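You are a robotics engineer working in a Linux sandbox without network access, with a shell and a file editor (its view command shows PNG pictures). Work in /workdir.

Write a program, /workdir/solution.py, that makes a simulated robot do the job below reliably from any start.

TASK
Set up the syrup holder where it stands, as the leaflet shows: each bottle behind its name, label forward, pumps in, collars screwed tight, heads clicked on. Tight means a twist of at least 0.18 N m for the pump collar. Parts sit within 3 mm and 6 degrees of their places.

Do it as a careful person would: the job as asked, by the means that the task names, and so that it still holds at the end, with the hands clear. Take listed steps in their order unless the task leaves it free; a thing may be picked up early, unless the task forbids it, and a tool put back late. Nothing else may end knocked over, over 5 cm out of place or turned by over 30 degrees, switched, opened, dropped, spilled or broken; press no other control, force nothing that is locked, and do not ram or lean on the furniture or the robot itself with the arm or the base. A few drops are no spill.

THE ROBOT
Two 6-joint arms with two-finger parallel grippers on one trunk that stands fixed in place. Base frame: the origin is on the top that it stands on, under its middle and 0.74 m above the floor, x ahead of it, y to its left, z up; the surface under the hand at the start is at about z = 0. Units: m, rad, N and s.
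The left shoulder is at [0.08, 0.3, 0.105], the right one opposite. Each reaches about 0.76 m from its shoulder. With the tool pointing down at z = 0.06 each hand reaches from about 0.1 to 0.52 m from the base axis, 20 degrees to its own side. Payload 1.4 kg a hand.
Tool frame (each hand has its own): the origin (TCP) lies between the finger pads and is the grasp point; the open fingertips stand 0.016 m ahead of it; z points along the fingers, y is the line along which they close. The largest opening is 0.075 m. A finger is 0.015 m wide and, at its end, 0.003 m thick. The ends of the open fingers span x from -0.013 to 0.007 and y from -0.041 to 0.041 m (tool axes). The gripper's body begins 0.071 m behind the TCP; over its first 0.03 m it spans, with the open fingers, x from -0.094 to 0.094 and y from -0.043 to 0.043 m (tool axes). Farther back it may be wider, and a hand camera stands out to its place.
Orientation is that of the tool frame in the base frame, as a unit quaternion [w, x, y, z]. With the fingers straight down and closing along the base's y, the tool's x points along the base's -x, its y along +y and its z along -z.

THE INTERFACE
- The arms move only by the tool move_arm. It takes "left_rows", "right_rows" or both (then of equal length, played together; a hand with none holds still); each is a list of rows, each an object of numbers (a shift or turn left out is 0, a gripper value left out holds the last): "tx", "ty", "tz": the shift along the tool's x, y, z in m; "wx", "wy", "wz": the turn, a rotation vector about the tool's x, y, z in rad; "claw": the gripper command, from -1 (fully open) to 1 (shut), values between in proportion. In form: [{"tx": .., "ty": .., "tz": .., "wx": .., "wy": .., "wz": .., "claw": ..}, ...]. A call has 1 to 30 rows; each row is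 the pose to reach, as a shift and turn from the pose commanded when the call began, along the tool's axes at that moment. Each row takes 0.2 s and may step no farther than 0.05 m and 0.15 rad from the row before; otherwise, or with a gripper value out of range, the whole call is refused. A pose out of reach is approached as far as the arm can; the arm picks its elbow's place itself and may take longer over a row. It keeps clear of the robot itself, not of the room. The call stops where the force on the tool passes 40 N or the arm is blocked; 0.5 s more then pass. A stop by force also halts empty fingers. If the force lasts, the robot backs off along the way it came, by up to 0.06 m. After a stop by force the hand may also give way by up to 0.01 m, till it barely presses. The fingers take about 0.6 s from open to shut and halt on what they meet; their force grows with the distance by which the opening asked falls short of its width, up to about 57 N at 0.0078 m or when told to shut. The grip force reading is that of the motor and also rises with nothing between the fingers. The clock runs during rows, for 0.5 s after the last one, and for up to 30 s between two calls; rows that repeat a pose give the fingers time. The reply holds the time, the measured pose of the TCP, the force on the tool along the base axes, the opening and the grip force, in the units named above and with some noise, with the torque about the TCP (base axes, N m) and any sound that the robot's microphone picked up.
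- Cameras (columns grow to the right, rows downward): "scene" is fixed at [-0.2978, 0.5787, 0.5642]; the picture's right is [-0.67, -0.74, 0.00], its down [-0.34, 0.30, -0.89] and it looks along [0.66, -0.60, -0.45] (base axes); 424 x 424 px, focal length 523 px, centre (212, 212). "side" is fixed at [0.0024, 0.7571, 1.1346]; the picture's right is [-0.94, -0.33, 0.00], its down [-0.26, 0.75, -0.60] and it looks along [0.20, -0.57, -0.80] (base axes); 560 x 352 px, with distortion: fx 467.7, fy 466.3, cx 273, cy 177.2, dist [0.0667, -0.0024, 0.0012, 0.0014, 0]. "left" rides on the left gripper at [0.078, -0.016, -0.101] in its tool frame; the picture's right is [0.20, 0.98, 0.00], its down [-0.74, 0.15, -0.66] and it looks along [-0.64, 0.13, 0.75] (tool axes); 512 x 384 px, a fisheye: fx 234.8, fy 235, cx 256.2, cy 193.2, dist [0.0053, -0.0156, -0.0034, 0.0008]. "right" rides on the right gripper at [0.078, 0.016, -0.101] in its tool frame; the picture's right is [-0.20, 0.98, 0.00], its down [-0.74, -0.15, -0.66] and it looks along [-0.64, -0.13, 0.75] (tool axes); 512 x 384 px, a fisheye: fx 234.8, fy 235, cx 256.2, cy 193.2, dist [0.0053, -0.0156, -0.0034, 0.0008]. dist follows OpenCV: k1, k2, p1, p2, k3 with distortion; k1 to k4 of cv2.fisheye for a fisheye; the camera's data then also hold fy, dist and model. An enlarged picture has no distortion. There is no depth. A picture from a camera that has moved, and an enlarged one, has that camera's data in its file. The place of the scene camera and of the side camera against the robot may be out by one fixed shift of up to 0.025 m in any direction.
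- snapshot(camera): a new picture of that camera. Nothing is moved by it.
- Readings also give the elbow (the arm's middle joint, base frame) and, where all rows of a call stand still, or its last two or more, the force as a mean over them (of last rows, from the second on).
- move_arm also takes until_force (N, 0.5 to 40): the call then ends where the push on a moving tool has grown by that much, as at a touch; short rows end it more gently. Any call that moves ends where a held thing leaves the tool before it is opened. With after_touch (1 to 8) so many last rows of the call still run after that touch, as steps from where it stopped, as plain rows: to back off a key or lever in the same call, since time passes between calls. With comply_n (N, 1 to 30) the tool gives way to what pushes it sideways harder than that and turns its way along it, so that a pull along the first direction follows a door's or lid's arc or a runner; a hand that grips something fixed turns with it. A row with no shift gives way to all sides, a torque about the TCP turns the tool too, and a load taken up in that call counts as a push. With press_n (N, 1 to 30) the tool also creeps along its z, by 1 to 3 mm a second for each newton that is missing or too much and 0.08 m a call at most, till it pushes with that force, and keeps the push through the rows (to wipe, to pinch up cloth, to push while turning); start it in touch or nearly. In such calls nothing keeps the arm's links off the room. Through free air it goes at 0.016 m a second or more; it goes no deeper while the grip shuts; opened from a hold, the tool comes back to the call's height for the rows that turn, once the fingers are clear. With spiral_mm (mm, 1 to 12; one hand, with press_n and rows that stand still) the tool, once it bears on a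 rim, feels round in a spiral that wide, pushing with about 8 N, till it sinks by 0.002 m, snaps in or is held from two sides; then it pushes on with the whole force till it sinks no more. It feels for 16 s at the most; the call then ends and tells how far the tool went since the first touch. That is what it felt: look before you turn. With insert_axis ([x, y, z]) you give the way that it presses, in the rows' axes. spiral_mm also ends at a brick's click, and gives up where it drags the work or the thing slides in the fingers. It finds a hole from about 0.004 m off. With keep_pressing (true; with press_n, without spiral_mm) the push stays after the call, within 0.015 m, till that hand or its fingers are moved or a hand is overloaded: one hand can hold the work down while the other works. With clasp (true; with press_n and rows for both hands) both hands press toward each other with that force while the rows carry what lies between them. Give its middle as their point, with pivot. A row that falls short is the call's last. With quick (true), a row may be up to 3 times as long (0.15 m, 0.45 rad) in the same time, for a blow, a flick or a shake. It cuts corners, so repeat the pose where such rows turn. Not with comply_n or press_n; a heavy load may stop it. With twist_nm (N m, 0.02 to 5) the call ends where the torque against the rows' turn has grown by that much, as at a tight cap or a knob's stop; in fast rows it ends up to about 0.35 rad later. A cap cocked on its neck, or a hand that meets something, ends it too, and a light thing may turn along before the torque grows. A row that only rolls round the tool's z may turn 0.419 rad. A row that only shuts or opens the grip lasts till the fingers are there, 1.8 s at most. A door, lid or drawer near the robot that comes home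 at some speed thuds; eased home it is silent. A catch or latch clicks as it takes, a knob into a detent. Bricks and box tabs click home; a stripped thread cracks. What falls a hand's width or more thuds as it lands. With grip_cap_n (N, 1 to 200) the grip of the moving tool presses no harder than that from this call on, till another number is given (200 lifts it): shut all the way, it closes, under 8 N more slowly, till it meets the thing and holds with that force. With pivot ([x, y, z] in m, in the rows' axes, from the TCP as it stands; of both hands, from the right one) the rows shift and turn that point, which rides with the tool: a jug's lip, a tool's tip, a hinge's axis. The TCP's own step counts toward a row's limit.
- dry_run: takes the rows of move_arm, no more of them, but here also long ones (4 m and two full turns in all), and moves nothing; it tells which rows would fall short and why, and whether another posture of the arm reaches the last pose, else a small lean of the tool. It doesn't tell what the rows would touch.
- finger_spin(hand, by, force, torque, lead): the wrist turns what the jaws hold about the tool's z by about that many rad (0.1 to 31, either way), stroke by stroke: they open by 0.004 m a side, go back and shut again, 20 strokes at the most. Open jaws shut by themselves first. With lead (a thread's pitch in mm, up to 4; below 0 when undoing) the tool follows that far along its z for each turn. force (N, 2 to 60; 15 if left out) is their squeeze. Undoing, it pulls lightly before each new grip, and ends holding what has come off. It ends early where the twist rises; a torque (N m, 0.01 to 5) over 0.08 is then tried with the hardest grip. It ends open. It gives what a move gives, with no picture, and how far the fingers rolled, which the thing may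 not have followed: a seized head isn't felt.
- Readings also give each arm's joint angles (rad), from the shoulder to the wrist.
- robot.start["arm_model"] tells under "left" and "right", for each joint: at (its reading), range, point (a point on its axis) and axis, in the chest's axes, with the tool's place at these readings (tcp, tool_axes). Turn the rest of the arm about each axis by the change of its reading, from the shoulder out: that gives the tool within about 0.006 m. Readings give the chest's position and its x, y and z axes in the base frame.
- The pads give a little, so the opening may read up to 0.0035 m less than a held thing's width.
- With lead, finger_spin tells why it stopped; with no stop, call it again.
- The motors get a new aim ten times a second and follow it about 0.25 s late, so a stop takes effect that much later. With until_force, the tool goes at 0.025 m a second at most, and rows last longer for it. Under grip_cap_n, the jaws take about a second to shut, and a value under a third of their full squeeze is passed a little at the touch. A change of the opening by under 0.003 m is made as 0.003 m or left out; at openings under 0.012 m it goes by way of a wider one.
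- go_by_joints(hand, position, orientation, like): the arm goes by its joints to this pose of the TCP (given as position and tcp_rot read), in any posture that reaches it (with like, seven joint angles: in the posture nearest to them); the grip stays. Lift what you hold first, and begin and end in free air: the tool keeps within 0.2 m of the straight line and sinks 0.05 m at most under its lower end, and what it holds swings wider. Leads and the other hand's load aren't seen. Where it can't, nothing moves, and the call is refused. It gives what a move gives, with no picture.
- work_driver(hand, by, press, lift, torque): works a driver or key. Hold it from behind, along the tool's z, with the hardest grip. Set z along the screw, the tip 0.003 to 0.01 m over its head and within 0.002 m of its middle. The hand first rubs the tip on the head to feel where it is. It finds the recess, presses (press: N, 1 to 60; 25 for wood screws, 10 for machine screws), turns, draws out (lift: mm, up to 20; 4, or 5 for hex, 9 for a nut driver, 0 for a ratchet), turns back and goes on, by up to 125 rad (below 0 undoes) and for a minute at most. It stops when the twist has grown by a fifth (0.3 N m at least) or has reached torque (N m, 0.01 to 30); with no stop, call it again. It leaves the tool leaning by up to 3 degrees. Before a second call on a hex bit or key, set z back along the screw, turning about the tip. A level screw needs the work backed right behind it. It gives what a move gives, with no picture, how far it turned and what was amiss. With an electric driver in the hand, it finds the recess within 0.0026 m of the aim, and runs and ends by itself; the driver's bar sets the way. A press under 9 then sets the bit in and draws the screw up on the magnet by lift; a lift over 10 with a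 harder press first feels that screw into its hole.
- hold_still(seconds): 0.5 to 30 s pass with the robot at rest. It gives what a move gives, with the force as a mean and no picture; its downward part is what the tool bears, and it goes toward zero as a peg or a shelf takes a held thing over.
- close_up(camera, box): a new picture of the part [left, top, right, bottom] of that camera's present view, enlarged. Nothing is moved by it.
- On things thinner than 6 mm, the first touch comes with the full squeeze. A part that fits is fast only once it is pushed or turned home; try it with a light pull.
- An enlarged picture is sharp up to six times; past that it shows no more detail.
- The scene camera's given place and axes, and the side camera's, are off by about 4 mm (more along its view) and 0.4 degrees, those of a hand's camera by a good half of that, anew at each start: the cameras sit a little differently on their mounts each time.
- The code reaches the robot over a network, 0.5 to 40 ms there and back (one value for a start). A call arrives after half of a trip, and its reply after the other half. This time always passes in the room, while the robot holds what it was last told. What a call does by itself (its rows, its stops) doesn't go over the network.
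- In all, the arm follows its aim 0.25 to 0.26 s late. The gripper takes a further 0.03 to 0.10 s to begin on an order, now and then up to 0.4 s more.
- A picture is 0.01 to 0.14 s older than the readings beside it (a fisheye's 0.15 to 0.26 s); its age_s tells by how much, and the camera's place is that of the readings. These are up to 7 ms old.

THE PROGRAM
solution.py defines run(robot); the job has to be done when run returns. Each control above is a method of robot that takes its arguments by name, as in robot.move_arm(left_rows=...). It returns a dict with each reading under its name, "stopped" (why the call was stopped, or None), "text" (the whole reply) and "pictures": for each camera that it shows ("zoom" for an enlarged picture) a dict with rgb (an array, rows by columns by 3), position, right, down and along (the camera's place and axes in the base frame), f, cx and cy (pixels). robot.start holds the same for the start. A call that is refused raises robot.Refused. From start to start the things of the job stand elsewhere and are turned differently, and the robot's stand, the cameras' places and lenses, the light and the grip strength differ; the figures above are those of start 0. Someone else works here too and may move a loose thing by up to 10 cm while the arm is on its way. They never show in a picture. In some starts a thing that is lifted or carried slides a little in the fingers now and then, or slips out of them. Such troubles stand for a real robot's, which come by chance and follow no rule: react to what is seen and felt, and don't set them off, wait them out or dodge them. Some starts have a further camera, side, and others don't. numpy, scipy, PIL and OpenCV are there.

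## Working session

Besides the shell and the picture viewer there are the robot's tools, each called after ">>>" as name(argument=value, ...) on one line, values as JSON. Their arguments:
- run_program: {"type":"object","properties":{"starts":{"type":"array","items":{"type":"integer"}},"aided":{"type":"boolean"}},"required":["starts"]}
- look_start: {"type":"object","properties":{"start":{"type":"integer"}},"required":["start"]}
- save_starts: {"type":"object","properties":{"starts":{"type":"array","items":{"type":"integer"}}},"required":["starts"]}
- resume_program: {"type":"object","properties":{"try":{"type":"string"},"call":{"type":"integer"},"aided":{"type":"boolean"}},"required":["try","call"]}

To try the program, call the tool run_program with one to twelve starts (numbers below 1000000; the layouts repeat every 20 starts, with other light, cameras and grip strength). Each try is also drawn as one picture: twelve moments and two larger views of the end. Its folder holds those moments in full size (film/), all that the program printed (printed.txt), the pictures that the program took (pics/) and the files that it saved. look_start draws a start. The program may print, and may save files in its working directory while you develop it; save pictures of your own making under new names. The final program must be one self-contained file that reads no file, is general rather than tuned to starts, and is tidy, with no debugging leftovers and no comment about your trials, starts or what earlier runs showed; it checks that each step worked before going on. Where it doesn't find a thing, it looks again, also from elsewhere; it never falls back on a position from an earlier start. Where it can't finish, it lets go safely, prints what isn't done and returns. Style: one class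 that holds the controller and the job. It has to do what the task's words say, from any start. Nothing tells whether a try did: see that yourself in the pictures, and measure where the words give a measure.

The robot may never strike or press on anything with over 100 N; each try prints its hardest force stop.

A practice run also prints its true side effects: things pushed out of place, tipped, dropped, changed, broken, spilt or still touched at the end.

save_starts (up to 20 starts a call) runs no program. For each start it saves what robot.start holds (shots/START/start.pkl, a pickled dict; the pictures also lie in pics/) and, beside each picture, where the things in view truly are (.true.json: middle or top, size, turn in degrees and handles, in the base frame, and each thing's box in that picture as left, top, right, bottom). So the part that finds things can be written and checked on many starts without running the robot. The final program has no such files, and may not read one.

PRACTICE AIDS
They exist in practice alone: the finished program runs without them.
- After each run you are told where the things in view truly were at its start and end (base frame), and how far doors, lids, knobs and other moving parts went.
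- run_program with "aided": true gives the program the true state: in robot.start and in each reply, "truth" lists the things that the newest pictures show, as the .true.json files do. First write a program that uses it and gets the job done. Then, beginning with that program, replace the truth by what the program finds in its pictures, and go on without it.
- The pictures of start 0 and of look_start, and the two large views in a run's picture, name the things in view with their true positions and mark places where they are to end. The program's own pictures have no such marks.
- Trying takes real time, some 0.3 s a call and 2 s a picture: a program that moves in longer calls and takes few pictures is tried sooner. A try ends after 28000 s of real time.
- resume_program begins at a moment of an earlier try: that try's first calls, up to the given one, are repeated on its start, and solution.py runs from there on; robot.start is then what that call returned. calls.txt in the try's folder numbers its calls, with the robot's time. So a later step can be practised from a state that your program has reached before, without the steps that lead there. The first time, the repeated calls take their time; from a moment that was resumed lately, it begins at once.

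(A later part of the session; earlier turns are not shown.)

```bash
cd /workdir/dev; sed -n 800,1210p syrup.py
```

```text
        pose = poses[np.argmax(self.likeness(views, edges, poses, 4 * MM))]
        spread = np.diag([4 * MM, 4 * MM, 0, 0, 0, 12 * DEG])[:, (0, 1, 5)]
        pose = nudged(pose, spread @ self.refine(views, edges, pose, spread, 5 * MM, 120)[0])
        thing.lost = scores.max() < 0.1
        if thing is self.board:
            if not thing.lost:
                self.observe(self.holder, inverse(pose) @ self.holder.world, (2 * MM, 2 * MM, 0.7 * DEG))
            for part in self.things:
                if part.kind == "rack" or part.parent is self.rack:
                    part.lost = thing.lost
        else:
            self.attach(thing, self.board, inverse(self.board.world) @ pose, (0, 0, 0.2, 0.1, 0.1, 0))
            self.unsettle(thing)

    def lose(self, thing):
        """Gives up what was known of where a thing is."""
        if thing is self.holder:
            self.loosen(thing, (40, 40, 0, 0, 0, 8))
        elif thing is self.board:
            self.loosen(thing, (40, 40, 0, 0, 0, 8))
            for part in self.things:
                if part.parent is thing and part.kind != "rack":
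                    self.lose(part)
                part.lost |= part is thing or self.rack in self.lineage(part)
        else:
            self.attach(thing, self.board, inverse(self.board.world) @ thing.world, (0,) * 6)
            thing.lost = True
            if thing.kind == "bottle":
                thing.shape, thing.faces = BOTTLE, np.zeros(4)

    # ------------------------------------------------------------ planning

    def obstacles(self, *but):
        return [thing for thing in self.things if not thing.lost and thing not in but
                and (thing.kind == "room" or self.standing(thing))]

    def cloud(self, arm, poses, width, load=None):
        """Points on the hand, the forearm and a load (shape and pose in the tool), for each tool pose."""
        parts = [(part.shape, part.pose) for part in arm.parts[:3]] + ([load] if load else [])
        parts += [(form, frame(side * width / 2 * Y)) for side, form in FINGERS.items()]
        hand = np.vstack([carried(pose, form.skin) for form, pose in parts])
        return np.hstack([carried(poses, hand), carried(chain(arm.foot, joints_for(arm.foot, poses))[:, 2], FOREARM)])

    def load(self, arm):
        return arm.held and (arm.held.shape, arm.held.pose)

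    def room_for(self, arm, poses, width, load=None, but=()):
        """How near the arm comes to anything that stands on the table, at each pose."""
        points, eyes = self.cloud(arm, poses, width, load), carried(poses, arm.camera.pose[None, :3, 3])
        return np.min([gaps(points, self.obstacles(*but)), points[..., 2].min(1),
                       gaps(eyes, [Record(shape=SHOULDERS, world=np.eye(4))])], axis=0)

    def apart(self, arm, poses, width, load=None, others=()):
        """How near the arm comes at each pose to the other arm, as it stands or at one of the other poses."""
        other = self.arms[OTHER[arm.hand]]
        points = self.cloud(other, np.array([other.world, *others]), other.width, self.load(other))
        tree = cKDTree(points[:, ::4].reshape(-1, 3))
        return tree.query(self.cloud(arm, poses, width, load)[:, ::3], distance_upper_bound=0.1)[0].min(1)

    def reaches(self, arm, poses):
        return slack(self.readings_for(arm, poses))

    def route(self, arm, goal, width):
        """Poses to a goal that keep clear of everything, or None. A held thing stays upright."""
        ends, load = np.array([arm.world, goal]), self.load(arm)

        def room(poses):
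            return np.minimum(self.room_for(arm, poses, width, load), self.apart(arm, poses, width, load) - self.berth)

        def yaws(poses):
            turn = poses @ inverse(goal)
            return about(Z, np.arctan2(turn[:, 1, 0] - turn[:, 0, 1], turn[:, 0, 0] + turn[:, 1, 1]))

        def through(stops, counts):
            leans = rotvec(inverse(yaws(stops)) @ stops @ inverse(goal))
            joints, leans, places = (np.vstack([*map(np.linspace, values, values[1:], counts)])
                                     for values in (joints_for(arm.foot, stops), leans, stops[:, :3, 3]))
            path = chain(arm.foot, joints)[:, -1]
            if load:
                path = yaws(path) @ frame(turn=leans) @ goal
                path[:, :3, 3] = places
            return path

        def margin(path, least):
            """The room that a path keeps; close to its ends it only has to gain on the room there."""
            travel = np.linalg.norm(between(ends[:, None], path) * (1, 1, 1, 0.1, 0.1, 0.1), axis=-1)
            enough, kept = (end_room[:, None] - 2 * MM + 0.15 * travel).min(0), 0.05
            for k in range(min(4, len(path))):
                if kept > least:
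                    found = room(path[k::4])
                    kept = found[found < enough[k::4]].min(initial=kept)
            return kept

        direct, end_room, best = through(ends, [11]), room(ends), Record(margin=-1, stops=[], path=None)
        for attempt in range(400):
            picks = np.sort(np.clip(self.random.integers(-3, 14, attempt % 2 + 1), 0, 10))
            picks = ([], [0, 10], [0], [10])[attempt] if attempt < 4 else picks
            stops, wander = raised(direct[picks], 0.015 if load else 0.05), float(attempt > 3)
            if attempt > 3 and self.random.random() < 0.5:
                stops[:, 2, 3] = np.maximum(stops[:, 2, 3], self.random.uniform(0.14, 0.26))
            if not load and attempt % 4 > 1:
                stops = stops @ about(Y, -0.3 - wander * self.random.uniform(-0.2, 0.3))
            if attempt > 20 and attempt % 5 > 2 and best.margin > -0.01 and len(best.stops):
                stops, wander = best.stops, 0.3
            wander *= self.random.random()
            stops = nudged(stops, wander * self.random.standard_normal((len(stops), 6)) * (0.07, 0.07, 0.03, 0, 0, 0.5))
            if slack(joints_for(arm.foot, stops)).min(initial=1) < 0.1:
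                continue
            corners = np.array([arm.world, *stops, goal])
            swings = abs(np.diff(joints_for(arm.foot, corners), axis=0)).max(1)
            path = through(corners, np.int32(swings / 0.04 + 3))[1:]
            if self.reaches(arm, path).min() > min(0.045, self.reaches(arm, ends).min() - 0.01):
                found = Record(margin=margin(path, best.margin), stops=stops, path=path)
                best = found if found.margin > best.margin else best
            if best.margin > max(0.02 - 0.07 * MM * attempt, 6 * MM):
                return best.path
        return None

    def grasps(self, thing, roll=0.0):
        """The tool's poses in a thing's frame, by azimuth and tilt."""
        grip = GRIPS[thing.kind]
        return leaning(grip.height * Z, AZIMUTHS[:, None], grip.tilts * DEG, roll) @ inverse(PINCH)

    def opening(self, thing):
        return 2 * GRIPS[thing.kind].radius + 16 * MM

    def merits(self, arm, thing, pose, roughly=False, roll=0.0):
        """How well each grasp can take a thing from this pose or leave it there; below zero it cannot."""
        tools = pose @ self.grasps(thing, roll)
        lifted = raised(tools, GRIPS[thing.kind].lift)
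        stages = np.array([tools, backed(tools, STANDOFF / 2), backed(tools, STANDOFF), lifted])
        merit = np.minimum(self.reaches(arm, stages).min(0) - 0.07, 0.25) * 4
        for stage in [] if roughly else stages:
            room = self.room_for(arm, stage[merit > 0], self.opening(thing), but=(thing, self.board))
            merit[merit > 0] = np.minimum(merit[merit > 0], (room - 2 * MM) / (8 * MM))
        handy = 0.02 * np.cos(AZIMUTHS[:, None] + rotvec(pose)[2] + SIDE[arm.hand] * 0.7) - 0.02
        return merit * (1 - 0.0006 * (GRIPS[thing.kind].tilts - GRIPS[thing.kind].tilt) ** 2) + handy

    def holds(self, thing):
        """Each arm and roll that can take a thing up, with its grasps' merits. Light things may be taken askew."""
        rolls = (0.0,) if thing.kind in ("bottle", "pump") else (0.0, -15 * DEG, 15 * DEG)
        for arm, roll in itertools.product(self.arms.values(), rolls):
            merits = self.merits(arm, thing, thing.world, roll=roll) * (0.2 if roll else 1)
            if thing.kind == "head":  # the fingers keep off its spout
                merits[abs(np.sin(AZIMUTHS)) > 0.55] = -1
            for pose in self.tried:  # a grasp that has led to trouble, or one like it, is the last choice
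                off = between(pose, thing.world @ self.grasps(thing, roll)) / np.repeat((0.03, 0.3), 3)
                merits *= np.where(merits > 0, 1 - 0.95 * np.exp(-dot(off, off) ** 2), 1)
            if merits.max() > 0:
                yield arm, roll, merits

    def plans(self, thing, goal):
        """Ways to bring a thing to a goal in one grasp, the best first."""
        plans, worth = [], GRIPS[thing.kind].turned ** np.r_[0, 1.25 - 0.25 * np.cos(AZIMUTHS[1:])]
        for arm, roll, here in self.holds(thing):
            grasps, there = self.grasps(thing, roll), self.merits(arm, thing, goal, roll=roll)
            stretch = sum(np.linalg.norm((pose - arm.foot)[:2, 3]) for pose in (thing.world, goal))
            for azimuth, tilt in zip(*np.nonzero(here > 0)):
                pair = here[azimuth, tilt], np.roll(there[:, tilt], -azimuth)
                merits = np.minimum(*pair) * (1 + 0.1 * np.maximum(*pair)) * worth
                if merits.max() > 0:
                    merit = merits.max() * (1 - 0.2 * self.troubles * self.random.random())
                    plans.append(Record(merit=merit - stretch, arm=arm, thing=thing, grasp=grasps[azimuth, tilt],
                                        goal=goal @ about(Z, AZIMUTHS[merits.argmax()])))
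        return sorted(plans, key=lambda plan: -plan.merit)

    def stopover(self, thing, goal):
        """A free place on the board where a thing can be set down, turned so that it can go on to its goal."""
        level = frame(turn=rotvec(inverse(self.board.world) @ goal) * Z)
        spots = [thing.pose[:3, 3] * (1, 1, 0), *grid(np.arange(-0.11, 0.12, 0.022), np.arange(-0.19, 0.2, 0.027))]
        poses = (self.board.world @ frame(spots) @ level)[:, None] @ about(Z, AZIMUTHS)
        room = gaps(carried(poses.reshape(-1, 4, 4), thing.shape.skin[::5]), self.obstacles(thing, self.board))
        room = room.reshape(poses.shape[:2])
        starts = list(self.holds(thing))
        ends = [(arm, 0.0, self.merits(arm, thing, goal)) for arm in self.arms.values()]
        apart = abs((np.arange(36)[:, None] - np.arange(36) + 18) % 36 - 18)

        def leg(ways, stop, roughly):
            """For each turn at a stop, the best merit of a grasp that also serves at the leg's other end."""
            pairs = [(merits, self.merits(arm, thing, stop, roughly, roll)) for arm, roll, merits in ways]
            return np.array([max((np.minimum(far, np.roll(near, -turn, 0)).max() for far, near in pairs), default=-1)
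                             for turn in range(36)])

        def worth(k, roughly):
            first, second = (leg(ways, poses[k, 0], roughly) for ways in (starts, ends))
            onward = (np.where(second > 0, second, -9) - 0.3 * apart).max(1)
            value = np.minimum(np.minimum(first, onward), (room[k] - 8 * MM) / (15 * MM)) - 0.01 * apart[0]
            value -= 0.5 * np.linalg.norm(poses[k, 0, :3, 3] - thing.world[:3, 3])
            return np.where((first > 0) & (room[k] > 10 * MM), value, -99)

        free = sorted(np.nonzero(room.max(1) > 10 * MM)[0], key=lambda k: -worth(k, True).max())[:8]
        values = np.array([worth(k, False) for k in free])
        return [poses[free[k], values[k].argmax()] for k in np.argsort(-values.max(1)) if values[k].max() > -99]

    def screened(self, arm, poses, spot, busy):
        """At which poses the hand's own fingers, the other hand or some thing hide a spot from the hand's camera."""
        other = self.arms[OTHER[arm.hand]]
        screens = [(thing.shape, thing.world) for thing in self.obstacles(self.board)
                   if thing.kind in (*GRIPS, "holder") and gaps(spot[None, None], [thing])[0] > 0.025]
        screens += [(part.shape, busy @ part.pose) for part in other.parts]
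        screens += [(form, poses @ frame(side * WIDEST / 2 * Y)) for side, form in FINGERS.items()]
        eyes = (poses @ arm.camera.pose)[:, :3, 3]
        lines, hidden = np.stack([spot + 0.03 * unit(eyes - spot), eyes], 1), np.zeros(len(poses), bool)
        for form, pose in screens:
            starts, ends = np.swapaxes(carried(inverse(pose), lines), 0, 1)
            for part in form.solids:
                hidden |= pierces(part, starts, ends, np.full(len(poses), 9 * MM))
        return hidden

    def watch(self, arm, spots, busy):
        """Takes the idle hand to where it sees some spots past its fingertips, clear of the other hand's poses."""
        x, y, z, azimuth, tilt = self.random.uniform((0.12, 0, 0.17, -2, 0.3), (0.46, 0.45, 0.28, 0.3, 1), (5000, 5)).T
        poses = np.array([arm.world, *leaning(np.c_[x, SIDE[arm.hand] * y, z], SIDE[arm.hand] * azimuth, tilt)])
        eyes, ahead = np.swapaxes(carried(poses, np.array([arm.camera.pose[:3, 3], 0.05 * Z])), 0, 1)
        lines, other_eye = spots[0] - eyes, (busy[-1] @ self.arms[OTHER[arm.hand]].camera.pose)[:3, 3]
        cost = (np.linalg.norm(lines, axis=1) + 0.15 * (unit(lines) @ unit(spots[0] - other_eye)) ** 2
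                + 0.2 * np.linalg.norm(unit(lines) - unit(ahead - eyes), axis=1) ** 2)
        cost[0] -= 0.04
        usable = self.reaches(arm, poses) > 0.08
        poses, cost = poses[usable], cost[usable]
        cost += sum(0.15 * self.screened(arm, poses, spot, busy[-1]) for spot in spots)
        for few in np.array_split(poses[np.argsort(cost)], 70):
            few = few[self.apart(arm, few, WIDEST, others=busy) > self.berth + 0.028 + 0.01 * self.troubles]
            for pose in few[self.room_for(arm, few, WIDEST) > 0.025] if len(few) else []:
                if np.array_equal(pose, arm.world) and arm.width > WIDEST - 5 * MM:
                    return
                path = self.route(arm, pose, WIDEST)
                if path is not None:
                    if self.travel(arm, path, WIDEST):
                        return
                    break
        raise RuntimeError(f"there is no room for the {arm.hand} hand to stand by")

    # ------------------------------------------------------------ moving

    def readings_for(self, arm, poses, play=None):
        """The joint angles to be read when the tool truly is at these poses."""
        at_foot, at_tool, rest = arm.error[24:].reshape(3, 6)
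        joints = joints_for(nudged(arm.foot, at_foot), nudged(poses, -rest) @ inverse(frame(at_tool[:3], at_tool[3:])))
        read = joints
        for _ in range(2):
            terms = self.joint_terms(arm, read, arm.play if play is None else play)
            read = joints - (terms * arm.error[:24].reshape(4, 6)).sum(-2)
        return read

    def move(self, arm, poses, claw=None, speed=0.15, **options):
        """Takes the tool through the poses in straight stretches, starting and ending gently."""
        poses = np.array([arm.world, *poses])
        steps = between(poses[:-1], poses[1:])
        lengths = np.maximum(np.linalg.norm(steps[:, :3], axis=1) / (0.2 * speed),
                             np.linalg.norm(steps[:, 3:], axis=1) / min(0.12, speed)) + 1e-6
        marks = np.r_[0, np.cumsum(lengths)]
        count = int(np.ceil(marks[-1])) + (marks[-1] > 0.3)
        progress = np.cumsum(np.minimum(1, np.minimum(np.arange(count) + 1, count - np.arange(count)) / 2))
        progress *= marks[-1] / progress[-1]
        stretch = np.clip(np.searchsorted(marks, progress) - 1, 0, len(steps) - 1)
        path = nudged(poses[stretch], steps[stretch] * ((progress - marks[stretch]) / lengths[stretch])[:, None])
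        plays = [arm.play]
        for change in np.diff([arm.joints, *self.readings_for(arm, path)], axis=0):
            plays.append(np.clip(plays[-1] + change / (0.3 * DEG), -1, 1))
        plays = np.array(plays)
        joints = self.readings_for(arm, path, plays[1:]) + JOINT_LAG * (plays[1:] - plays[0])
        if slack(joints).min() < -0.06:
            raise RuntimeError(f"the {arm.hand} hand cannot reach so far")
        arm.play, arm.aim = plays[-1], arm.joints
        return self.send(arm, joints, claw, **options)

    def send(self, arm, joints, claw=None, **options):
        """Plays rows that lead through these joint angles; tells whether they ran to their end."""
        origin, *aims = chain(arm.foot, np.vstack([arm.aim, joints, joints[-1]]))[:, -1]
        arm.aim = joints[-1]
        for first in range(0, len(aims), 30):
            local = inverse(origin) @ aims[first:first + 30]
            rows = [dict(zip(("tx", "ty", "tz", "wx", "wy", "wz"), map(float, row)), **self.claw(claw))
                    for row in np.hstack([local[:, :3, 3], rotvec(local)])]
            self.note(self.robot.move_arm(**{arm.hand + "_rows": rows}, **options))
            if self.reply["stopped"]:
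                arm.aim = arm.joints
                return False
            origin = origin @ local[-1]
        return True

    def press(self, arm, force):
        """Pushes straight down with this force: each soft joint is aimed as far on as it gives way."""
        heights = (chain(arm.foot, arm.joints + 1e-4 * np.eye(7, 6))[:, -1] @ PINCH)[:, 2, 3]
        levers = (heights[6] - heights[:6]) / 1e-4
        self.send(arm, np.linspace(arm.aim, arm.joints + force * levers / JOINT_STIFFNESS, 9)[1:])

    def claw(self, width):
        return {} if width is None else {"claw": float(np.clip(1 - 2 * width / WIDEST, -1, 1))}

    def travel(self, arm, poses, claw=None):
        """A move that is to meet nothing. If the robot holds the hand back, the arms get a wider berth."""
        if not self.move(arm, poses, claw):
            raise RuntimeError(f"the {arm.hand} hand was stopped: {self.reply['stopped']}")
        arrived = np.linalg.norm((arm.world - poses[-1])[:3, 3]) < 0.02
        if not arrived:
            self.berth = min(self.berth + 0.015, 2 * BERTH)
        return arrived

    def back_off(self, arm):
        """Takes the open fingers away from a thing: back along them or, where that is out of reach, more upward."""
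        poses = frame(STANDOFF * unit(np.outer((0, 0.5, 2, 20), Z) - arm.world[:3, 2])) @ arm.world
        reach = np.minimum(self.reaches(arm, poses), 0.01)
        if reach.max() > -0.05:
            self.move(arm, [poses[np.argmax(reach)]], speed=0.06)

    def withdraw(self, arm):
        """Gets a hand free by the straight way: upward with a held thing, else back from what it is round."""
        poses = raised(arm.world, np.arange(16) * 0.01) if arm.held else backed(arm.world, np.arange(6) * 0.01)
        poses = poses[:np.argmin([True, *(self.reaches(arm, poses[1:]) > 0), False])]
        free = np.argmax(np.minimum(self.room_for(arm, poses, arm.width, self.load(arm)), 12 * MM))
        if free:
            self.move(arm, [poses[free]], speed=0.06)

    def go(self, arm, goal, claw=None):
        """Goes to a pose by a free way; the other hand makes way where it is needed."""
        other, width = self.arms[OTHER[arm.hand]], claw or arm.width
        for tries in range(3):
            if tries or self.room_for(arm, arm.world[None], arm.width, self.load(arm))[0] < 3 * MM:
                self.withdraw(arm)
            crowded = tries or self.apart(arm, goal[None], width, self.load(arm))[0] < self.berth + 0.018
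            path = None if crowded else self.route(arm, goal, width)
            if path is None:
                self.watch(other, [goal[:3, 3]], nudged(arm.world, np.outer((0.3, 0.6, 1), between(arm.world, goal))))
                path = self.route(arm, goal, width)
            if path is not None and self.travel(arm, path, claw):
                return
        raise RuntimeError(f"the {arm.hand} hand found no free way")

    def grip(self, arm, width, **options):
        """Opens or shuts the fingers where they are."""
        self.note(self.robot.move_arm(**{arm.hand + "_rows": [self.claw(width)] * 4}, **options))

    def middle(self, thing, pose=None):
        skin = thing.shape.skin
        return carried(thing.world if pose is None else pose, (skin.min(0) + skin.max(0))[None] / 2)[0]

    def inspect(self, arm, thing):
        """Looks at a thing closely; tells whether it is where it is thought to be."""
        self.look(arm, self.middle(thing), 0.55 * np.ptp(thing.shape.skin, axis=0).max() + 0.02)
        return thing.seen > 12 and thing.match > 0.4

    def approach(self, arm, thing, grasp, back, tolerance):
        """Brings the open fingers toward a thing, looking and correcting until they are lined up."""
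        for tries in range(7):
            self.move(arm, [backed(frame(thing.world[:3, 3]) @ grasp, back)], speed=0.05)
            if not self.inspect(arm, thing):
                raise RuntimeError(f"the {thing.name} is not where it was")
            off = between(arm.world, backed(frame(thing.world[:3, 3]) @ grasp, back))
            if np.linalg.norm(off * (1, 1, 0.6, 0.03, 0.03, 0.03)) < tolerance * (1 + 0.15 * tries):
                return
        raise RuntimeError(f"the fingers do not get round the {thing.name}")

    def take(self, plan):
        """Shuts the fingers on a thing, with the other hand watching where it is to go."""
        arm, thing, grip = plan.arm, plan.thing, GRIPS[plan.thing.kind]
        grasp = inverse(frame(thing.world[:3, 3])) @ thing.world @ plan.grasp
        ends = np.array([thing.world, plan.goal]) @ plan.grasp
        self.tried.append(ends[0])
        self.go(arm, backed(ends[0], STANDOFF), self.opening(thing))
        spots = plan.goal[:3, 3] - 8 * MM * Z, *self.middle(thing, plan.goal) + np.outer((0.5, 1.1), grip.lift * Z)
        self.watch(self.arms[OTHER[arm.hand]], spots, [*raised(ends, grip.lift), *ends])
        self.look(arm)
        if thing.parent is self.board:
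            self.loosen(thing, (1, 1, 0, 0, 0, grip.turn / 4))
        if not self.inspect(arm, thing) or self.disturbed and not self.troubles:
            self.tried.pop()
            raise RuntimeError("something has been moved")
        self.approach(arm, thing, grasp, 15 * MM, 4 * MM)
        self.approach(arm, thing, grasp, 0, 2 * MM)
        self.grip(arm, 0)
        if not self.gripping(arm, thing):
            raise RuntimeError(f"the fingers missed the {thing.name}")

    def gripping(self, arm, thing):
        return abs(arm.width - 2 * GRIPS[thing.kind].radius + 1.5 * MM) < 4 * MM

    def pick(self, plan):
        arm, thing, grip = plan.arm, plan.thing, GRIPS[plan.thing.kind]
        self.take(plan)
        arm.held, arm.shelf, arm.load = thing, Record(parent=thing.parent, pose=thing.pose), grip.mass
        self.hold(arm, thing, (1, 0.3, 1, 1.5, 1.5, 1.5))
        self.move(arm, [raised(arm.world, grip.lift + 0.01 * grip.mass)], speed=0.06)
        self.check_hold(arm)

    def check_hold(self, arm):
        """Sees how the held thing sits in the fingers now."""
        thing = arm.held
        self.loosen(thing, (0.7, 0.2, 0.7, 0.5, 2, 0.5))
        if arm.width < EMPTY:
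            raise RuntimeError(f"the {thing.name} slipped out")
        if not self.inspect(arm, thing) and thing.seen > 12:
            self.hold(arm, thing, (5, 0.5, 5, 4, 15, 4))
            if not self.inspect(arm, thing):
                raise RuntimeError(f"the {thing.name} sits askew in the fingers")

    def holding_at(self, arm, pose):
        """The tool's pose that has the held thing at this pose."""
        return pose @ inverse(arm.held.pose)

    def sight(self, arm, goal, lead=0.0):
        """How far the point of the held thing's axis that leads is from its goal, as both cameras see it."""
        thing = arm.held
        if arm.width < EMPTY:
            raise RuntimeError(f"the {thing.name} slipped out")
        self.loosen(thing, (0.2, 0.1, 0.2, 0.1, 0.4, 0.2))
        for eye in (arm, self.arms[OTHER[arm.hand]]):
            self.look(eye, self.middle(thing), 0.5 * np.ptp(thing.shape.skin, axis=0).max() + 0.03)
        return carried(inverse(goal()) @ thing.world, lead * Z[None])[0] - lead * Z
```

```bash
cd /workdir/dev; sed -n 1210,1612p syrup.py
```

```text
    def lower(self, arm, goal, height, lead, tolerance):
        """Brings the held thing to a height over its goal and lines it up; tells whether that worked."""
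        for tries in range(7):
            self.move(arm, [self.holding_at(arm, raised(goal(), height))], speed=0.04)
            off = self.sight(arm, goal, lead)
            if off[2] > height + 9 * MM:
                self.press(arm, 0)
                return False
            if np.hypot(*off[:2]) < tolerance * (1 + 0.15 * tries):
                return True
        return False

    def bring(self, arm, goal, stages):
        """Carries the held thing over its goal and lets it down by stages; tells whether it got to the last."""
        self.go(arm, self.holding_at(arm, raised(goal(), GRIPS[arm.held.kind].lift)))
        for eye in self.arms.values():
            self.look(eye)
        if self.disturbed and not self.troubles:
            raise RuntimeError("something has been moved")
        self.check_hold(arm)
        return all(self.lower(arm, goal, *stage) for stage in stages)

    def offers(self, arm, goal, stages=None):
        """Lines the held thing up just over its goal, again and again; every third time it begins from above."""
        ready, stages = False, MM * np.array(stages or GRIPS[arm.held.kind].stages)
        for tries in range(6):
            ready = self.lower(arm, goal, *stages[-1]) if ready and tries % 3 else self.bring(arm, goal, stages)
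            if ready:
                yield

    def spiral(self, arm, goal, radii, depth, speed):
        """Leads the held thing three times round its goal, aimed this much below it."""
        ring = about(Z, np.linspace(0, 6 * np.pi, len(radii)))[:, :3, 0] * radii[:, None]
        self.move(arm, self.holding_at(arm, goal() @ frame(ring - np.outer(depth, Z))), speed=speed)

    def deliver(self, arm, goal, stages=None):
        """Lets the held thing down until it rests at its goal, wriggling it in if it catches."""
        depth, wriggle = 2 * MM + 0.008 * arm.load, 2.5 * MM * np.sin(np.linspace(0, np.pi, 28))
        for _ in self.offers(arm, goal, stages):
            self.spiral(arm, goal, np.zeros(1), depth, 0.03)
            height = self.sight(arm, goal)[2]
            if height > 4 * MM:
                self.press(arm, 0)
                self.spiral(arm, goal, wriggle, depth - height * (1 - np.linspace(0, 1, 28) ** 3), 0.007)
                height = self.sight(arm, goal)[2]
            if height <= 4 * MM:
                return
            self.press(arm, 0)
        raise RuntimeError(f"the {arm.held.name} does not go into its place")

    def release(self, arm, parent, pose):
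        """Lets go of the held thing, which is at this pose in a parent's frame, and backs off."""
        thing = arm.held
        self.grip(arm, self.opening(thing))
        arm.held, arm.load = None, 0.0
        self.attach(thing, parent, pose, GRIPS[thing.kind].play)
        self.back_off(arm)
        return thing

    def confirm(self, arm, thing):
        """Checks that a thing sits where it was put; if not, it counts as loose."""
        if not any(self.inspect(eye, thing) for eye in (arm, self.arms[OTHER[arm.hand]])):
            self.attach(thing, self.board, inverse(self.board.world) @ thing.world, (4, 4, 5, 6, 6, 0))
            if not self.inspect(arm, thing):
                self.lose(thing)
            raise RuntimeError(f"the {thing.name} does not sit where it was put")

    def set_down(self, arm, shelf):
        """Leaves the held thing at a pose on the board or in the rack."""
        self.deliver(arm, lambda: shelf.parent.world @ shelf.pose, None if arm.held.kind == "pump" else [(12, 0, 5)])
        off = between(shelf.pose, inverse(shelf.parent.world) @ arm.held.world) * (1, 1, 0, 0, 0, 1)
        self.confirm(arm, self.release(arm, shelf.parent, nudged(shelf.pose, off * (shelf.parent is self.board))))

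    # ------------------------------------------------------------ the job

    def near(self, arm, viewpoint):
        """A free pose near a viewpoint; after a trouble, a somewhat different one each time."""
        strays = self.random.uniform((-0.04, -0.02, 0, -15, -4), (0.03, 0.08, 0.05, 15, 8), (40, 5))
        x, y, z, azimuth, tilt = (viewpoint + strays * np.linspace(0.5 * (self.troubles > 0), 1, 40)[:, None]).T
        poses = leaning(np.c_[x, SIDE[arm.hand] * y, z], SIDE[arm.hand] * azimuth * DEG, tilt * DEG)
        room = np.minimum(self.room_for(arm, poses, WIDEST), 0.025)
        return poses[np.argmax(room - (self.reaches(arm, poses) < 0.07))]

    def rise(self):
        """Lifts both hands out from between whatever stands near them."""
        for arm in self.arms.values():
            x, y, _ = arm.world[:3, 3]
            self.move(arm, [leaning((x - 0.005, y, 0.155), 0, 8 * DEG), leaning((x - 0.03, y, 0.2), 0, 22 * DEG),
                            self.near(arm, VIEWPOINTS[0])])

    def tour(self):
        """Looks over the table from several places, and gives up what does not show there; returns the views."""
        views, matches = [], []
        loose = [thing for thing in self.things if self.board in (thing, thing.parent) and thing.kind != "rack"]
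        for arm in self.arms.values():
            for number in (0, 1, 2, 0) if self.board.lost else (1, 2, 0):
                self.go(arm, self.near(arm, VIEWPOINTS[number]), WIDEST)
                views.append(self.look(arm))
                matches.append([(thing.match, thing.seen * (thing.seen > 12)) for thing in loose])
                bottles = [self.middle(bottle) for bottle in self.bottles if not bottle.lost]
                for spot in (self.holder.world[:3, 3], np.mean(bottles, 0)) if bottles else ():
                    self.look(arm, spot, 0.13)
        for thing, (shares, seen) in zip(loose, np.transpose(matches, (1, 2, 0))):
            if seen.any() and np.average(shares, weights=seen) < (0.38 if thing.kind == "bottle" else 0.55):
                self.lose(thing)
        return [view for view in views if view.good]

    def survey(self):
        """Finds what is lost, the board first, and goes round again until all has been seen in its place."""
        for _ in range(5):
            views = self.tour()
            if not views:
                for arm in self.arms.values():
                    self.cov[arm.at, arm.at] += np.diag(ARM_DOUBT ** 2) / 4
                self.lose(self.board)
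                raise RuntimeError("the holder is not to be seen")
            lost = [thing for thing in (*self.collars, *self.bottles, *self.heads) if thing.lost]
            lost = [self.board] if self.board.lost else lost
            for thing in lost:
                self.find(thing, views)
            if all(thing.lost for thing in lost) and self.doubt(self.holder) < 2.5 * MM:
                break
        self.disturbed = False

    def fetch(self, things, seat):
        """Picks up the handiest of these things for a seat, first setting it down turned as often as needed.

        Returns the arm, and the seat turned to suit the grasp.
        """
        for stops in range(7):
            self.face_labels()
            loose = [thing for thing in things if thing.parent in (self.board, self.rack) and not thing.lost]
            direct = [plan for thing in loose if thing.shape is not BOTTLE for plan in self.plans(thing, seat())]
            detours = (plan for thing in loose if thing.kind != "pump" for stop in self.stopover(thing, seat())
                       for plan in self.plans(thing, stop))
            plan = next(detours, None) if not direct or len(self.tried) == 3 and not stops else None
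            if plan:
                self.pick(plan)
                self.set_down(plan.arm, Record(parent=self.board, pose=inverse(self.board.world) @ plan.goal))
            elif direct:
                plan = max(direct, key=lambda plan: plan.merit)
                spin = inverse(seat()) @ plan.goal
                self.pick(plan)
                return plan.arm, lambda: seat() @ spin
            else:
                break
        for thing in things:
            if thing.parent is self.board:
                self.lose(thing)
        raise RuntimeError(f"no {things[0].name} can be taken to its place")

    def put(self, things, parent, pose):
        """Puts one of these things at a pose in a parent's frame, and returns it."""
        arm, seat = self.fetch(things, lambda: parent.world @ pose)
        self.deliver(arm, seat)
        thing = self.release(arm, parent, pose)
        self.confirm(arm, thing)
        return thing

    def put_bottle(self, place):
        self.put([place.bottle], self.holder, frame((0, place.y, POCKET_FLOOR)))

    def put_pump(self, place):
        place.pump = self.put(self.pumps, place.bottle, frame(BOTTLE_TOP * Z))

    def put_collar(self, place):
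        self.unsettle(place.pump)
        place.collar = self.put(self.collars, place.bottle, frame((COLLAR_SEAT + THREAD_LENGTH) * Z))

    def sweep(self, collar):
        """The arm and the tool poses, relative to a collar's foot, of the best stroke for screwing it on."""
        strokes, azimuths = [], np.arange(180, -181, -10) * DEG
        for arm, tilt in itertools.product(self.arms.values(), (12, 16, 20, 26)):
            grasps = leaning(10.5 * MM * Z, azimuths, tilt * DEG) @ inverse(PINCH)
            tools = frame(collar.world[:3, 3]) @ grasps
            room = self.room_for(arm, tools, COLLAR_OPENING, but=(collar, collar.parent))
            free = (self.reaches(arm, tools) > 0.15) & (room > 6 * MM)
            for first in np.nonzero(free & (self.reaches(arm, backed(tools, STANDOFF)) > 0.05))[0]:
                count = np.argmin([*free[first:first + 14], False])
                worth = count - tilt / 8 + 2 * self.reaches(arm, tools[first:first + count]).min()
                worth *= 1 - 0.15 * self.troubles * self.random.random()
                strokes.append(Record(worth=worth, arm=arm, grasps=grasps[first:first + count]))
        if not strokes:
            raise RuntimeError("no hand can turn the collar")
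        return max(strokes, key=lambda stroke: stroke.worth)

    def screw(self, arm, collar, angle, sink, speed):
        """Turns the gripped collar clockwise and follows it down; tells whether the twist stayed low."""
        centre, shares = frame(collar.world[:3, 3]), np.linspace(0, 1, int(angle / 0.17) + 2)[1:]
        poses = raised(centre @ about(Z, -angle * shares) @ inverse(centre) @ arm.world, -sink * np.sqrt(shares))
        return angle < 5 * DEG or self.move(arm, poses, speed=speed, twist_nm=TIGHT)

    def stroke(self, arm, place, angle):
        """Grips a collar, turns it and lets go; returns how far it went, and whether it twice stood the twist."""
        collar = place.collar
        self.grip(arm, 0)
        if not self.gripping(arm, collar):
            raise RuntimeError("the fingers missed the collar")
        start, quick = arm.world, np.clip(THREAD_TURN - 30 * DEG - place.turned, 0, angle)
        easy = self.screw(arm, collar, quick, 4 * MM, 0.12) and self.screw(arm, collar, angle - quick, 1 * MM, 0.04)
        firm = not (easy or self.screw(arm, collar, 10 * DEG, 0, 0.03))
        turned = -rotvec(arm.world @ inverse(start))[2]
        place.turned += turned
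        self.grip(arm, COLLAR_OPENING)
        height = COLLAR_SEAT + THREAD_LENGTH * max(0, 1 - place.turned / THREAD_TURN)
        self.attach(collar, place.bottle, frame(height * Z), GRIPS["collar"].play)
        self.unsettle(place.bottle)
        return turned, firm

    def tighten(self, place):
        collar = place.collar
        sweep = self.sweep(collar)
        arm, grasps = sweep.arm, sweep.grasps
        self.go(arm, backed(frame(collar.world[:3, 3]) @ grasps[0], STANDOFF), COLLAR_OPENING)
        self.watch(self.arms[OTHER[arm.hand]], [collar.world[:3, 3]], frame(collar.world[:3, 3]) @ grasps[::-3])
        self.inspect(arm, collar)
        self.approach(arm, collar, grasps[0], 15 * MM, 4 * MM)
        for _ in range(4 + 90 // len(grasps)):
            self.approach(arm, collar, grasps[0], 0, 2.5 * MM)
            turned, firm = self.stroke(arm, place, (len(grasps) - 1) * 10 * DEG)
            self.move(arm, frame(collar.world[:3, 3]) @ grasps[:max(1, round(turned / (10 * DEG)))][::-1])
            down = self.inspect(arm, collar) and collar.pose[2, 3] < COLLAR_SEAT + 3 * MM
            if firm and down and place.turned > 0.85 * THREAD_TURN:
                return self.withdraw(arm)
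        raise RuntimeError(f"the collar of the {place.bottle.name} does not come tight")

    def stem(self, place):
        """Where a head meets the top of a pump's stem, with its spout forward."""
        turn = rotvec(self.holder.world) + rotvec(place.bottle.pose) / 2
        return frame(carried(place.pump.world, STEM_TOP * Z[None])[0], turn * Z)

    def click(self, arm, place, seat):
        """Feels for the stem with the held head and pushes it home; tells whether it clicked."""
        self.spiral(arm, seat, np.linspace(0, 1.6 * MM, 28), 4 * MM, 0.004)
        for force in (6, 19, 25, 31):
            self.press(arm, force)
            heard = "snap" in self.reply["text"]
            self.loosen(place.bottle, (0.2, 0.2, 0, 0.6, 0.6, 0))
            depth = -self.sight(arm, seat)[2]
            home = heard or depth > HEAD_DEPTH - 1.5 * MM
            if home or depth < 1.6 * MM:
                break
        self.press(arm, 0)
        return home

    def unsettle_all(self, place):
        for thing in (place.bottle, place.pump, place.collar):
            self.unsettle(thing)

    def put_head(self, place):
        arm, seat = self.fetch(self.heads, lambda: self.stem(place))
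        self.unsettle_all(place)
        for _ in self.offers(arm, seat):
            if self.click(arm, place, seat):
                turn = rotvec(inverse(place.pump.world) @ arm.held.world) * Z
                place.head = self.release(arm, place.pump, frame((STEM_TOP - HEAD_DEPTH) * Z, turn))
                self.unsettle(place.bottle)
                self.inspect(arm, place.head)
                return
            self.unsettle_all(place)
        raise RuntimeError(f"the head does not click onto the pump of the {place.bottle.name}")

    def spout_angle(self, place):
        """The turn that would bring a head's spout to the front."""
        return rotvec(inverse(place.head.world) @ self.stem(place))[2]

    def swivel(self, head, angle):
        """The best way to turn a head on its stem by this angle, or by as much of it as one grasp allows."""
        plans, turns = [], np.sign(angle) * np.arange(1, min(abs(angle) / AZIMUTHS[1], 9) + 1)
        for arm, roll, here in self.holds(head):
            free = self.merits(arm, head, head.world, roll=roll)
            kept = np.minimum.accumulate([here, *(np.roll(free, -int(turn), 0) for turn in turns)])[1:]
            merits = kept * (abs(turns) / len(turns))[:, None, None] ** 2
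            k, azimuth, tilt = np.unravel_index(merits.argmax(), merits.shape)
            turn = np.sign(angle) * min(abs(angle), (k + 1) * AZIMUTHS[1])
            if merits.max() > 0:
                plans.append(Record(merit=merits.max(), arm=arm, thing=head, turn=turn,
                                    goal=head.world @ about(Z, turn), grasp=self.grasps(head, roll)[azimuth, tilt]))
        if not plans:
            raise RuntimeError("no hand can turn the head")
        return max(plans, key=lambda plan: plan.merit)

    def turn_spout(self, place):
        head, plan = place.head, self.swivel(place.head, self.spout_angle(place))
        self.take(plan)
        start, turns = plan.arm.world, np.linspace(0, plan.turn, int(abs(plan.turn) / 0.17) + 2)[1:]
        self.move(plan.arm, head.world @ about(Z, turns) @ inverse(head.world) @ start, speed=0.03 + 0.006 * len(turns))
        turn = rotvec(plan.arm.world @ inverse(start)) * Z
        self.grip(plan.arm, self.opening(head))
        self.attach(head, place.pump, head.pose @ frame(turn=turn), GRIPS["head"].play)
        self.unsettle(place.bottle)
        self.back_off(plan.arm)
        self.inspect(plan.arm, head)

    def turn_head(self, place):
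        """Brings a head round that could only be put on turned away."""
        for _ in range(5):
            if abs(self.spout_angle(place)) < 10 * DEG:
                return
            self.turn_spout(place)
        raise RuntimeError(f"the head of the {place.bottle.name} does not come round")

    def aim_spouts(self):
        """Looks at the heads from both sides, and turns those whose spouts do not point forward."""
        places = [place for place in self.places if place.head]
        for _ in range(4):
            for place in places:
                self.loosen(place.head, (0.3, 0.3, 0, 0, 0, 3))
            for arm in self.arms.values():
                self.go(arm, self.near(arm, VIEWPOINTS[2]), WIDEST)
                self.look(arm)
                for place in places:
                    self.inspect(arm, place.head)
            askew = [place for place in places if abs(self.spout_angle(place)) > 2.5 * DEG]
            if not askew:
                return
            for place in askew:
                self.turn_spout(place)
        raise RuntimeError("the spouts do not stay forward")

    def free_hands(self):
        """Gets both hands out of where they are, and puts what they hold back where it came from."""
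        for arm in self.arms.values():
            if arm.held and arm.width < EMPTY:
                thing, arm.held, arm.load = arm.held, None, 0.0
                if arm.shelf.parent is self.rack:  # a pump can only be taken up again from there
                    self.attach(thing, self.rack, arm.shelf.pose, GRIPS["pump"].play)
                else:
                    self.lose(thing)
            if not arm.held and arm.width > EMPTY and self.reply[arm.hand + "_grip_force"] > 10:
                self.grip(arm, arm.width + 14 * MM)
            self.withdraw(arm)
        for arm in self.arms.values():
            if arm.held:
                self.set_down(arm, arm.shelf)

    def attempt(self, step, *places):
        """Tries a step a few times, after a trouble with free hands and a new look round; tells whether it worked."""
        self.tried, self.berth = [], BERTH
        for _ in range(6):
            try:
                if self.troubles or self.disturbed:
                    self.free_hands()
                    self.survey()
                step(*places)
                self.troubles = 0
                return True
            except (RuntimeError, ValueError, self.robot.Refused) as trouble:
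                print(f"Trouble: {trouble}.")
                self.troubles = min(self.troubles + 1, 3)
        return False

    def begin(self):
        """Finds everything, and which bottle belongs behind which name."""
        if not self.troubles:
            self.rise()
            self.survey()
        if not self.names.any() or self.troubles < 3 and any(thing.lost for thing in self.things):
            raise RuntimeError("not everything has been found")
        order = max(itertools.permutations(range(3)), key=lambda order: self.names[range(3), order].sum())
        for place, number in zip(self.places, order):
            place.bottle = self.bottles[number]

    def finish(self):
        """Looks at the parts once more, and takes both hands away."""
        for arm in self.arms.values():
            self.go(arm, self.near(arm, VIEWPOINTS[0]), WIDEST)
            self.look(arm)
        for place in self.places:
            for thing in (place.bottle, place.collar, place.head):
                if thing and all(not self.inspect(arm, thing) and thing.seen > 25 for arm in self.arms.values()):
                    print(f"Not confirmed by the last look: the {thing.kind} at the {place.bottle.name}'s place.")
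        for arm in self.arms.values():
            self.go(arm, self.near(arm, REST))

    def let_go(self):
        """The last resort: lowers what is still held until it touches, and opens."""
        for arm in self.arms.values():
            if arm.held:
                self.move(arm, [raised(arm.world, -arm.held.world[2, 3])], speed=0.03, until_force=10)
                self.release(arm, self.board, inverse(self.board.world) @ arm.held.world)

    def work(self):
        """Does the steps in their order. A bottle at which one fails is left, and the others are finished."""
        steps = (self.put_bottle, self.put_pump, self.put_collar, self.tighten, self.put_head, self.turn_head)
        names = ("bottle behind its name", "pump in", "collar on", "collar tight", "head clicked on", "spout forward")
        if self.attempt(self.begin):
            for numbers, way in (((0,), -1), ((1,), 1), ((2, 3), -1), ((4, 5), 1)):
                for place, number in itertools.product(self.places[::way], numbers):
                    if place.done == number and self.attempt(steps[number], place):
                        place.done += 1
            if not self.attempt(self.aim_spouts):
                print("Not confirmed: that all spouts point forward.")
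        for place, side in zip(self.places, ("left", "middle", "right")):
            if names[place.done:]:
                print(f"Not done at the holder's {side} place: {', '.join(names[place.done:])}.")
        if not self.attempt(self.finish):
            self.let_go()


def run(robot):
    SyrupStation(robot).work()
```

```bash
cd /workdir/dev; pkill -f dry3.py; tail -12 /tmp/d1.txt; cat mk.py; sed -n 1,200p full.py; ls /workdir/runs | tail -8
```

```text
0 L0 64s | hea:l-10/40 | hea:r29/40 | hea:r40/26 hea:r29/33 noroute
1 L1 59s | hea:r19/47 | hea:r20/40 | hea:r29/26 hea:r29/33
2 L2 49s | hea:r20/40 | hea:r80/33 hea:l-19/33 | hea:r0/40
3 L3 37s | hea:r49/33 hea:r29/40 | hea:r20/33 | hea:r0/40
4 L4 37s | hea:r20/40 | hea:r20/33 | hea:r9/47
5 L5 51s | hea:r20/40 | hea:r49/33 hea:r20/40 hea:l-30/40 | hea:r12/42 hea:r29/40
6 L6 47s | hea:r59/33 hea:r29/40 | hea:r49/33 hea:r29/40 | hea:r8/36
7 L7 42s | hea:r20/40 | hea:r20/40 | hea:r0/47
8 L8 39s | hea:r49/33 hea:r29/40 | hea:r69/33 hea:l-20/40 | hea:r0/40
9 L9 53s | hea:r59/33 hea:r37/30 | hea:r100/33 hea:l-19/33 hea:l-30/33 | hea:r98/36 hea:l-39/26 hea:l-57/30
10 L10 39s | hea:r19/47 | hea:r29/33 | hea:r50/26 hea:r20/40
"""solution.py = syrup.py + tracing harness, in one file"""
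import re,sys
src=open('/workdir/dev/syrup.py').read()
rig=open('/workdir/dev/rig.py').read().replace("sys.path.insert(0,'/workdir/dev')\n",'').replace('import syrup\nfrom syrup import *\n','')
rig=rig[:rig.index('class Replay')]+'class Replay: pass\n'+rig[rig.index('def rgb('):]
full=open('/workdir/dev/full.py').read().replace('from rig import *\n','').replace('syrup.print=say',"globals()['print']=say").replace("print(text); s.notes","builtins.print(text); s.notes")
full=full.replace("globals()['print']=say","HOOK.append(say)")
src=re.sub(r'\bprint\(','HOOK[0](',src)
extra=open(sys.argv[1]).read() if len(sys.argv)>1 else 'def run(robot): go(robot)\n'
open('/workdir/solution.py','w').write(src+'\nimport builtins\nHOOK=[]\n'+rig+full+extra)
from rig import *
import contextlib
def brief(truth): return '; '.join('%s %d %d %d y%d t%d'%(t['name'].replace('syrup ','').replace('pump ','').replace(' bottle','')[:4],*np.round(np.array(t['centre'])/MM),t['yaw'],t['tilt']) for t in truth or [] if 'tilt' in t and any(k in t['name'] for k in('bottle','pump','holder','board')))
class Full(Dev):
    loud=True; base=0; notes=()
    def attempt(s,step,*place):
        print('#### %s y=%d call %d t=%.0f'%(step.__name__,place[0].y/MM if place else 0,s.robot.n,s.reply['t']),flush=True)
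        dump(s,'s%03d.pkl'%s.robot.n)
        out=super().attempt(step,*place)
        if s.robot.truth: print('  truth',brief(s.robot.truth)); print('  err',errors(s,s.robot.truth))
        if step.__name__=='tighten': print('  tight',out,round(place[0].turned/DEG),fmt(place[0].collar.pose))
        if not out: s.notes+=('GAVE UP %s'%step.__name__,)
        return out
    def free_hands(s):
        print('  RECOVER call',s.robot.n); dump(s,'r%03d.pkl'%s.robot.n)
        if s.robot.truth: print('  truth',brief(s.robot.truth))
        if not s.troubles: s.notes+=('%d:disturbed'%s.robot.n,)
        super().free_hands()
    def look(s,*a,**k):
        d=s.disturbed; v=super().look(*a,**k)
        if s.disturbed and not d: print('  DISTURBED',s.robot.n)
        return v
    def take(s,plan):
        thing=plan.thing; s.focus=[thing]; t=plan.goal@plan.grasp; u=thing.world@plan.grasp
        print('  take',thing.name,fmt(thing.world),plan.arm.hand,*['%d/%d'%(np.degrees(np.arctan2(t[1,2],t[0,2])),round(np.degrees(np.arccos(-t[2,2])))) for t in (u,t)],'to',fmt(plan.goal))
        super().take(plan)
    def lose(s,thing):
        print('  lose',thing.name,s.robot.n); super().lose(thing)
    def turn_spout(s,place):
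        s.notes+=('%d:spout %.1f'%(s.robot.n,s.spout_angle(place)/DEG),); print(s.notes[-1]); super().turn_spout(place)
        if s.robot.truth: print('  truth',brief(s.robot.truth))

    def aim_spouts(s):
        s.focus=s.heads; super().aim_spouts(); print('  spouts',*['%.1f'%(rotvec(inverse(s.holder.world)@p.head.world)[2]/DEG) for p in s.places if p.head])
    def press(s,arm,force):
        super().press(arm,force); print('  press',s.robot.n,force,np.round(s.reply[arm.hand+'_contact_force']))
    def sight(s,*a,**k):
        o=super().sight(*a,**k); print('  off',(o/MM).round(1)); return o
    def screw(s,arm,collar,angle,*a):
        o=super().screw(arm,collar,angle,*a); print('  screw %d torque %.2f'%(angle/DEG,s.reply[arm.hand+'_torque'][2])); return o
def go(robot,prep=None):
    r=Tap(robot); verdict='end'; s=None
    def say(text):
        print(text); s.notes+=('%d:%s'%(r.n,text.replace('Trouble: ','')[:70]),)
        if text.startswith('Trouble'): traceback.print_exc(limit=-5,file=sys.stdout)
    syrup.print=say
    with open('trace.txt','w') as f, contextlib.redirect_stdout(f):
        s=Full(r) if prep is None else prep(r)
        try: s.work()
        except Exception as x: traceback.print_exc(file=f); verdict='CRASH %r'%x
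        dump(s,'end.pkl'); r.save()
    print(verdict,'calls',r.n,'min %.0f'%((time.time()-r.t0)/60),*s.notes[:12])
039_start255
039_start256
039_start257
039_start258
039_start259
040_start249
040_start254
041_start254
```

```bash
cd /workdir/dev; cp syrup.py vers/syrup_042.py; python mk.py; python -c "import ast;ast.parse(open('/workdir/solution.py').read())"
```

```text
(no output)
```

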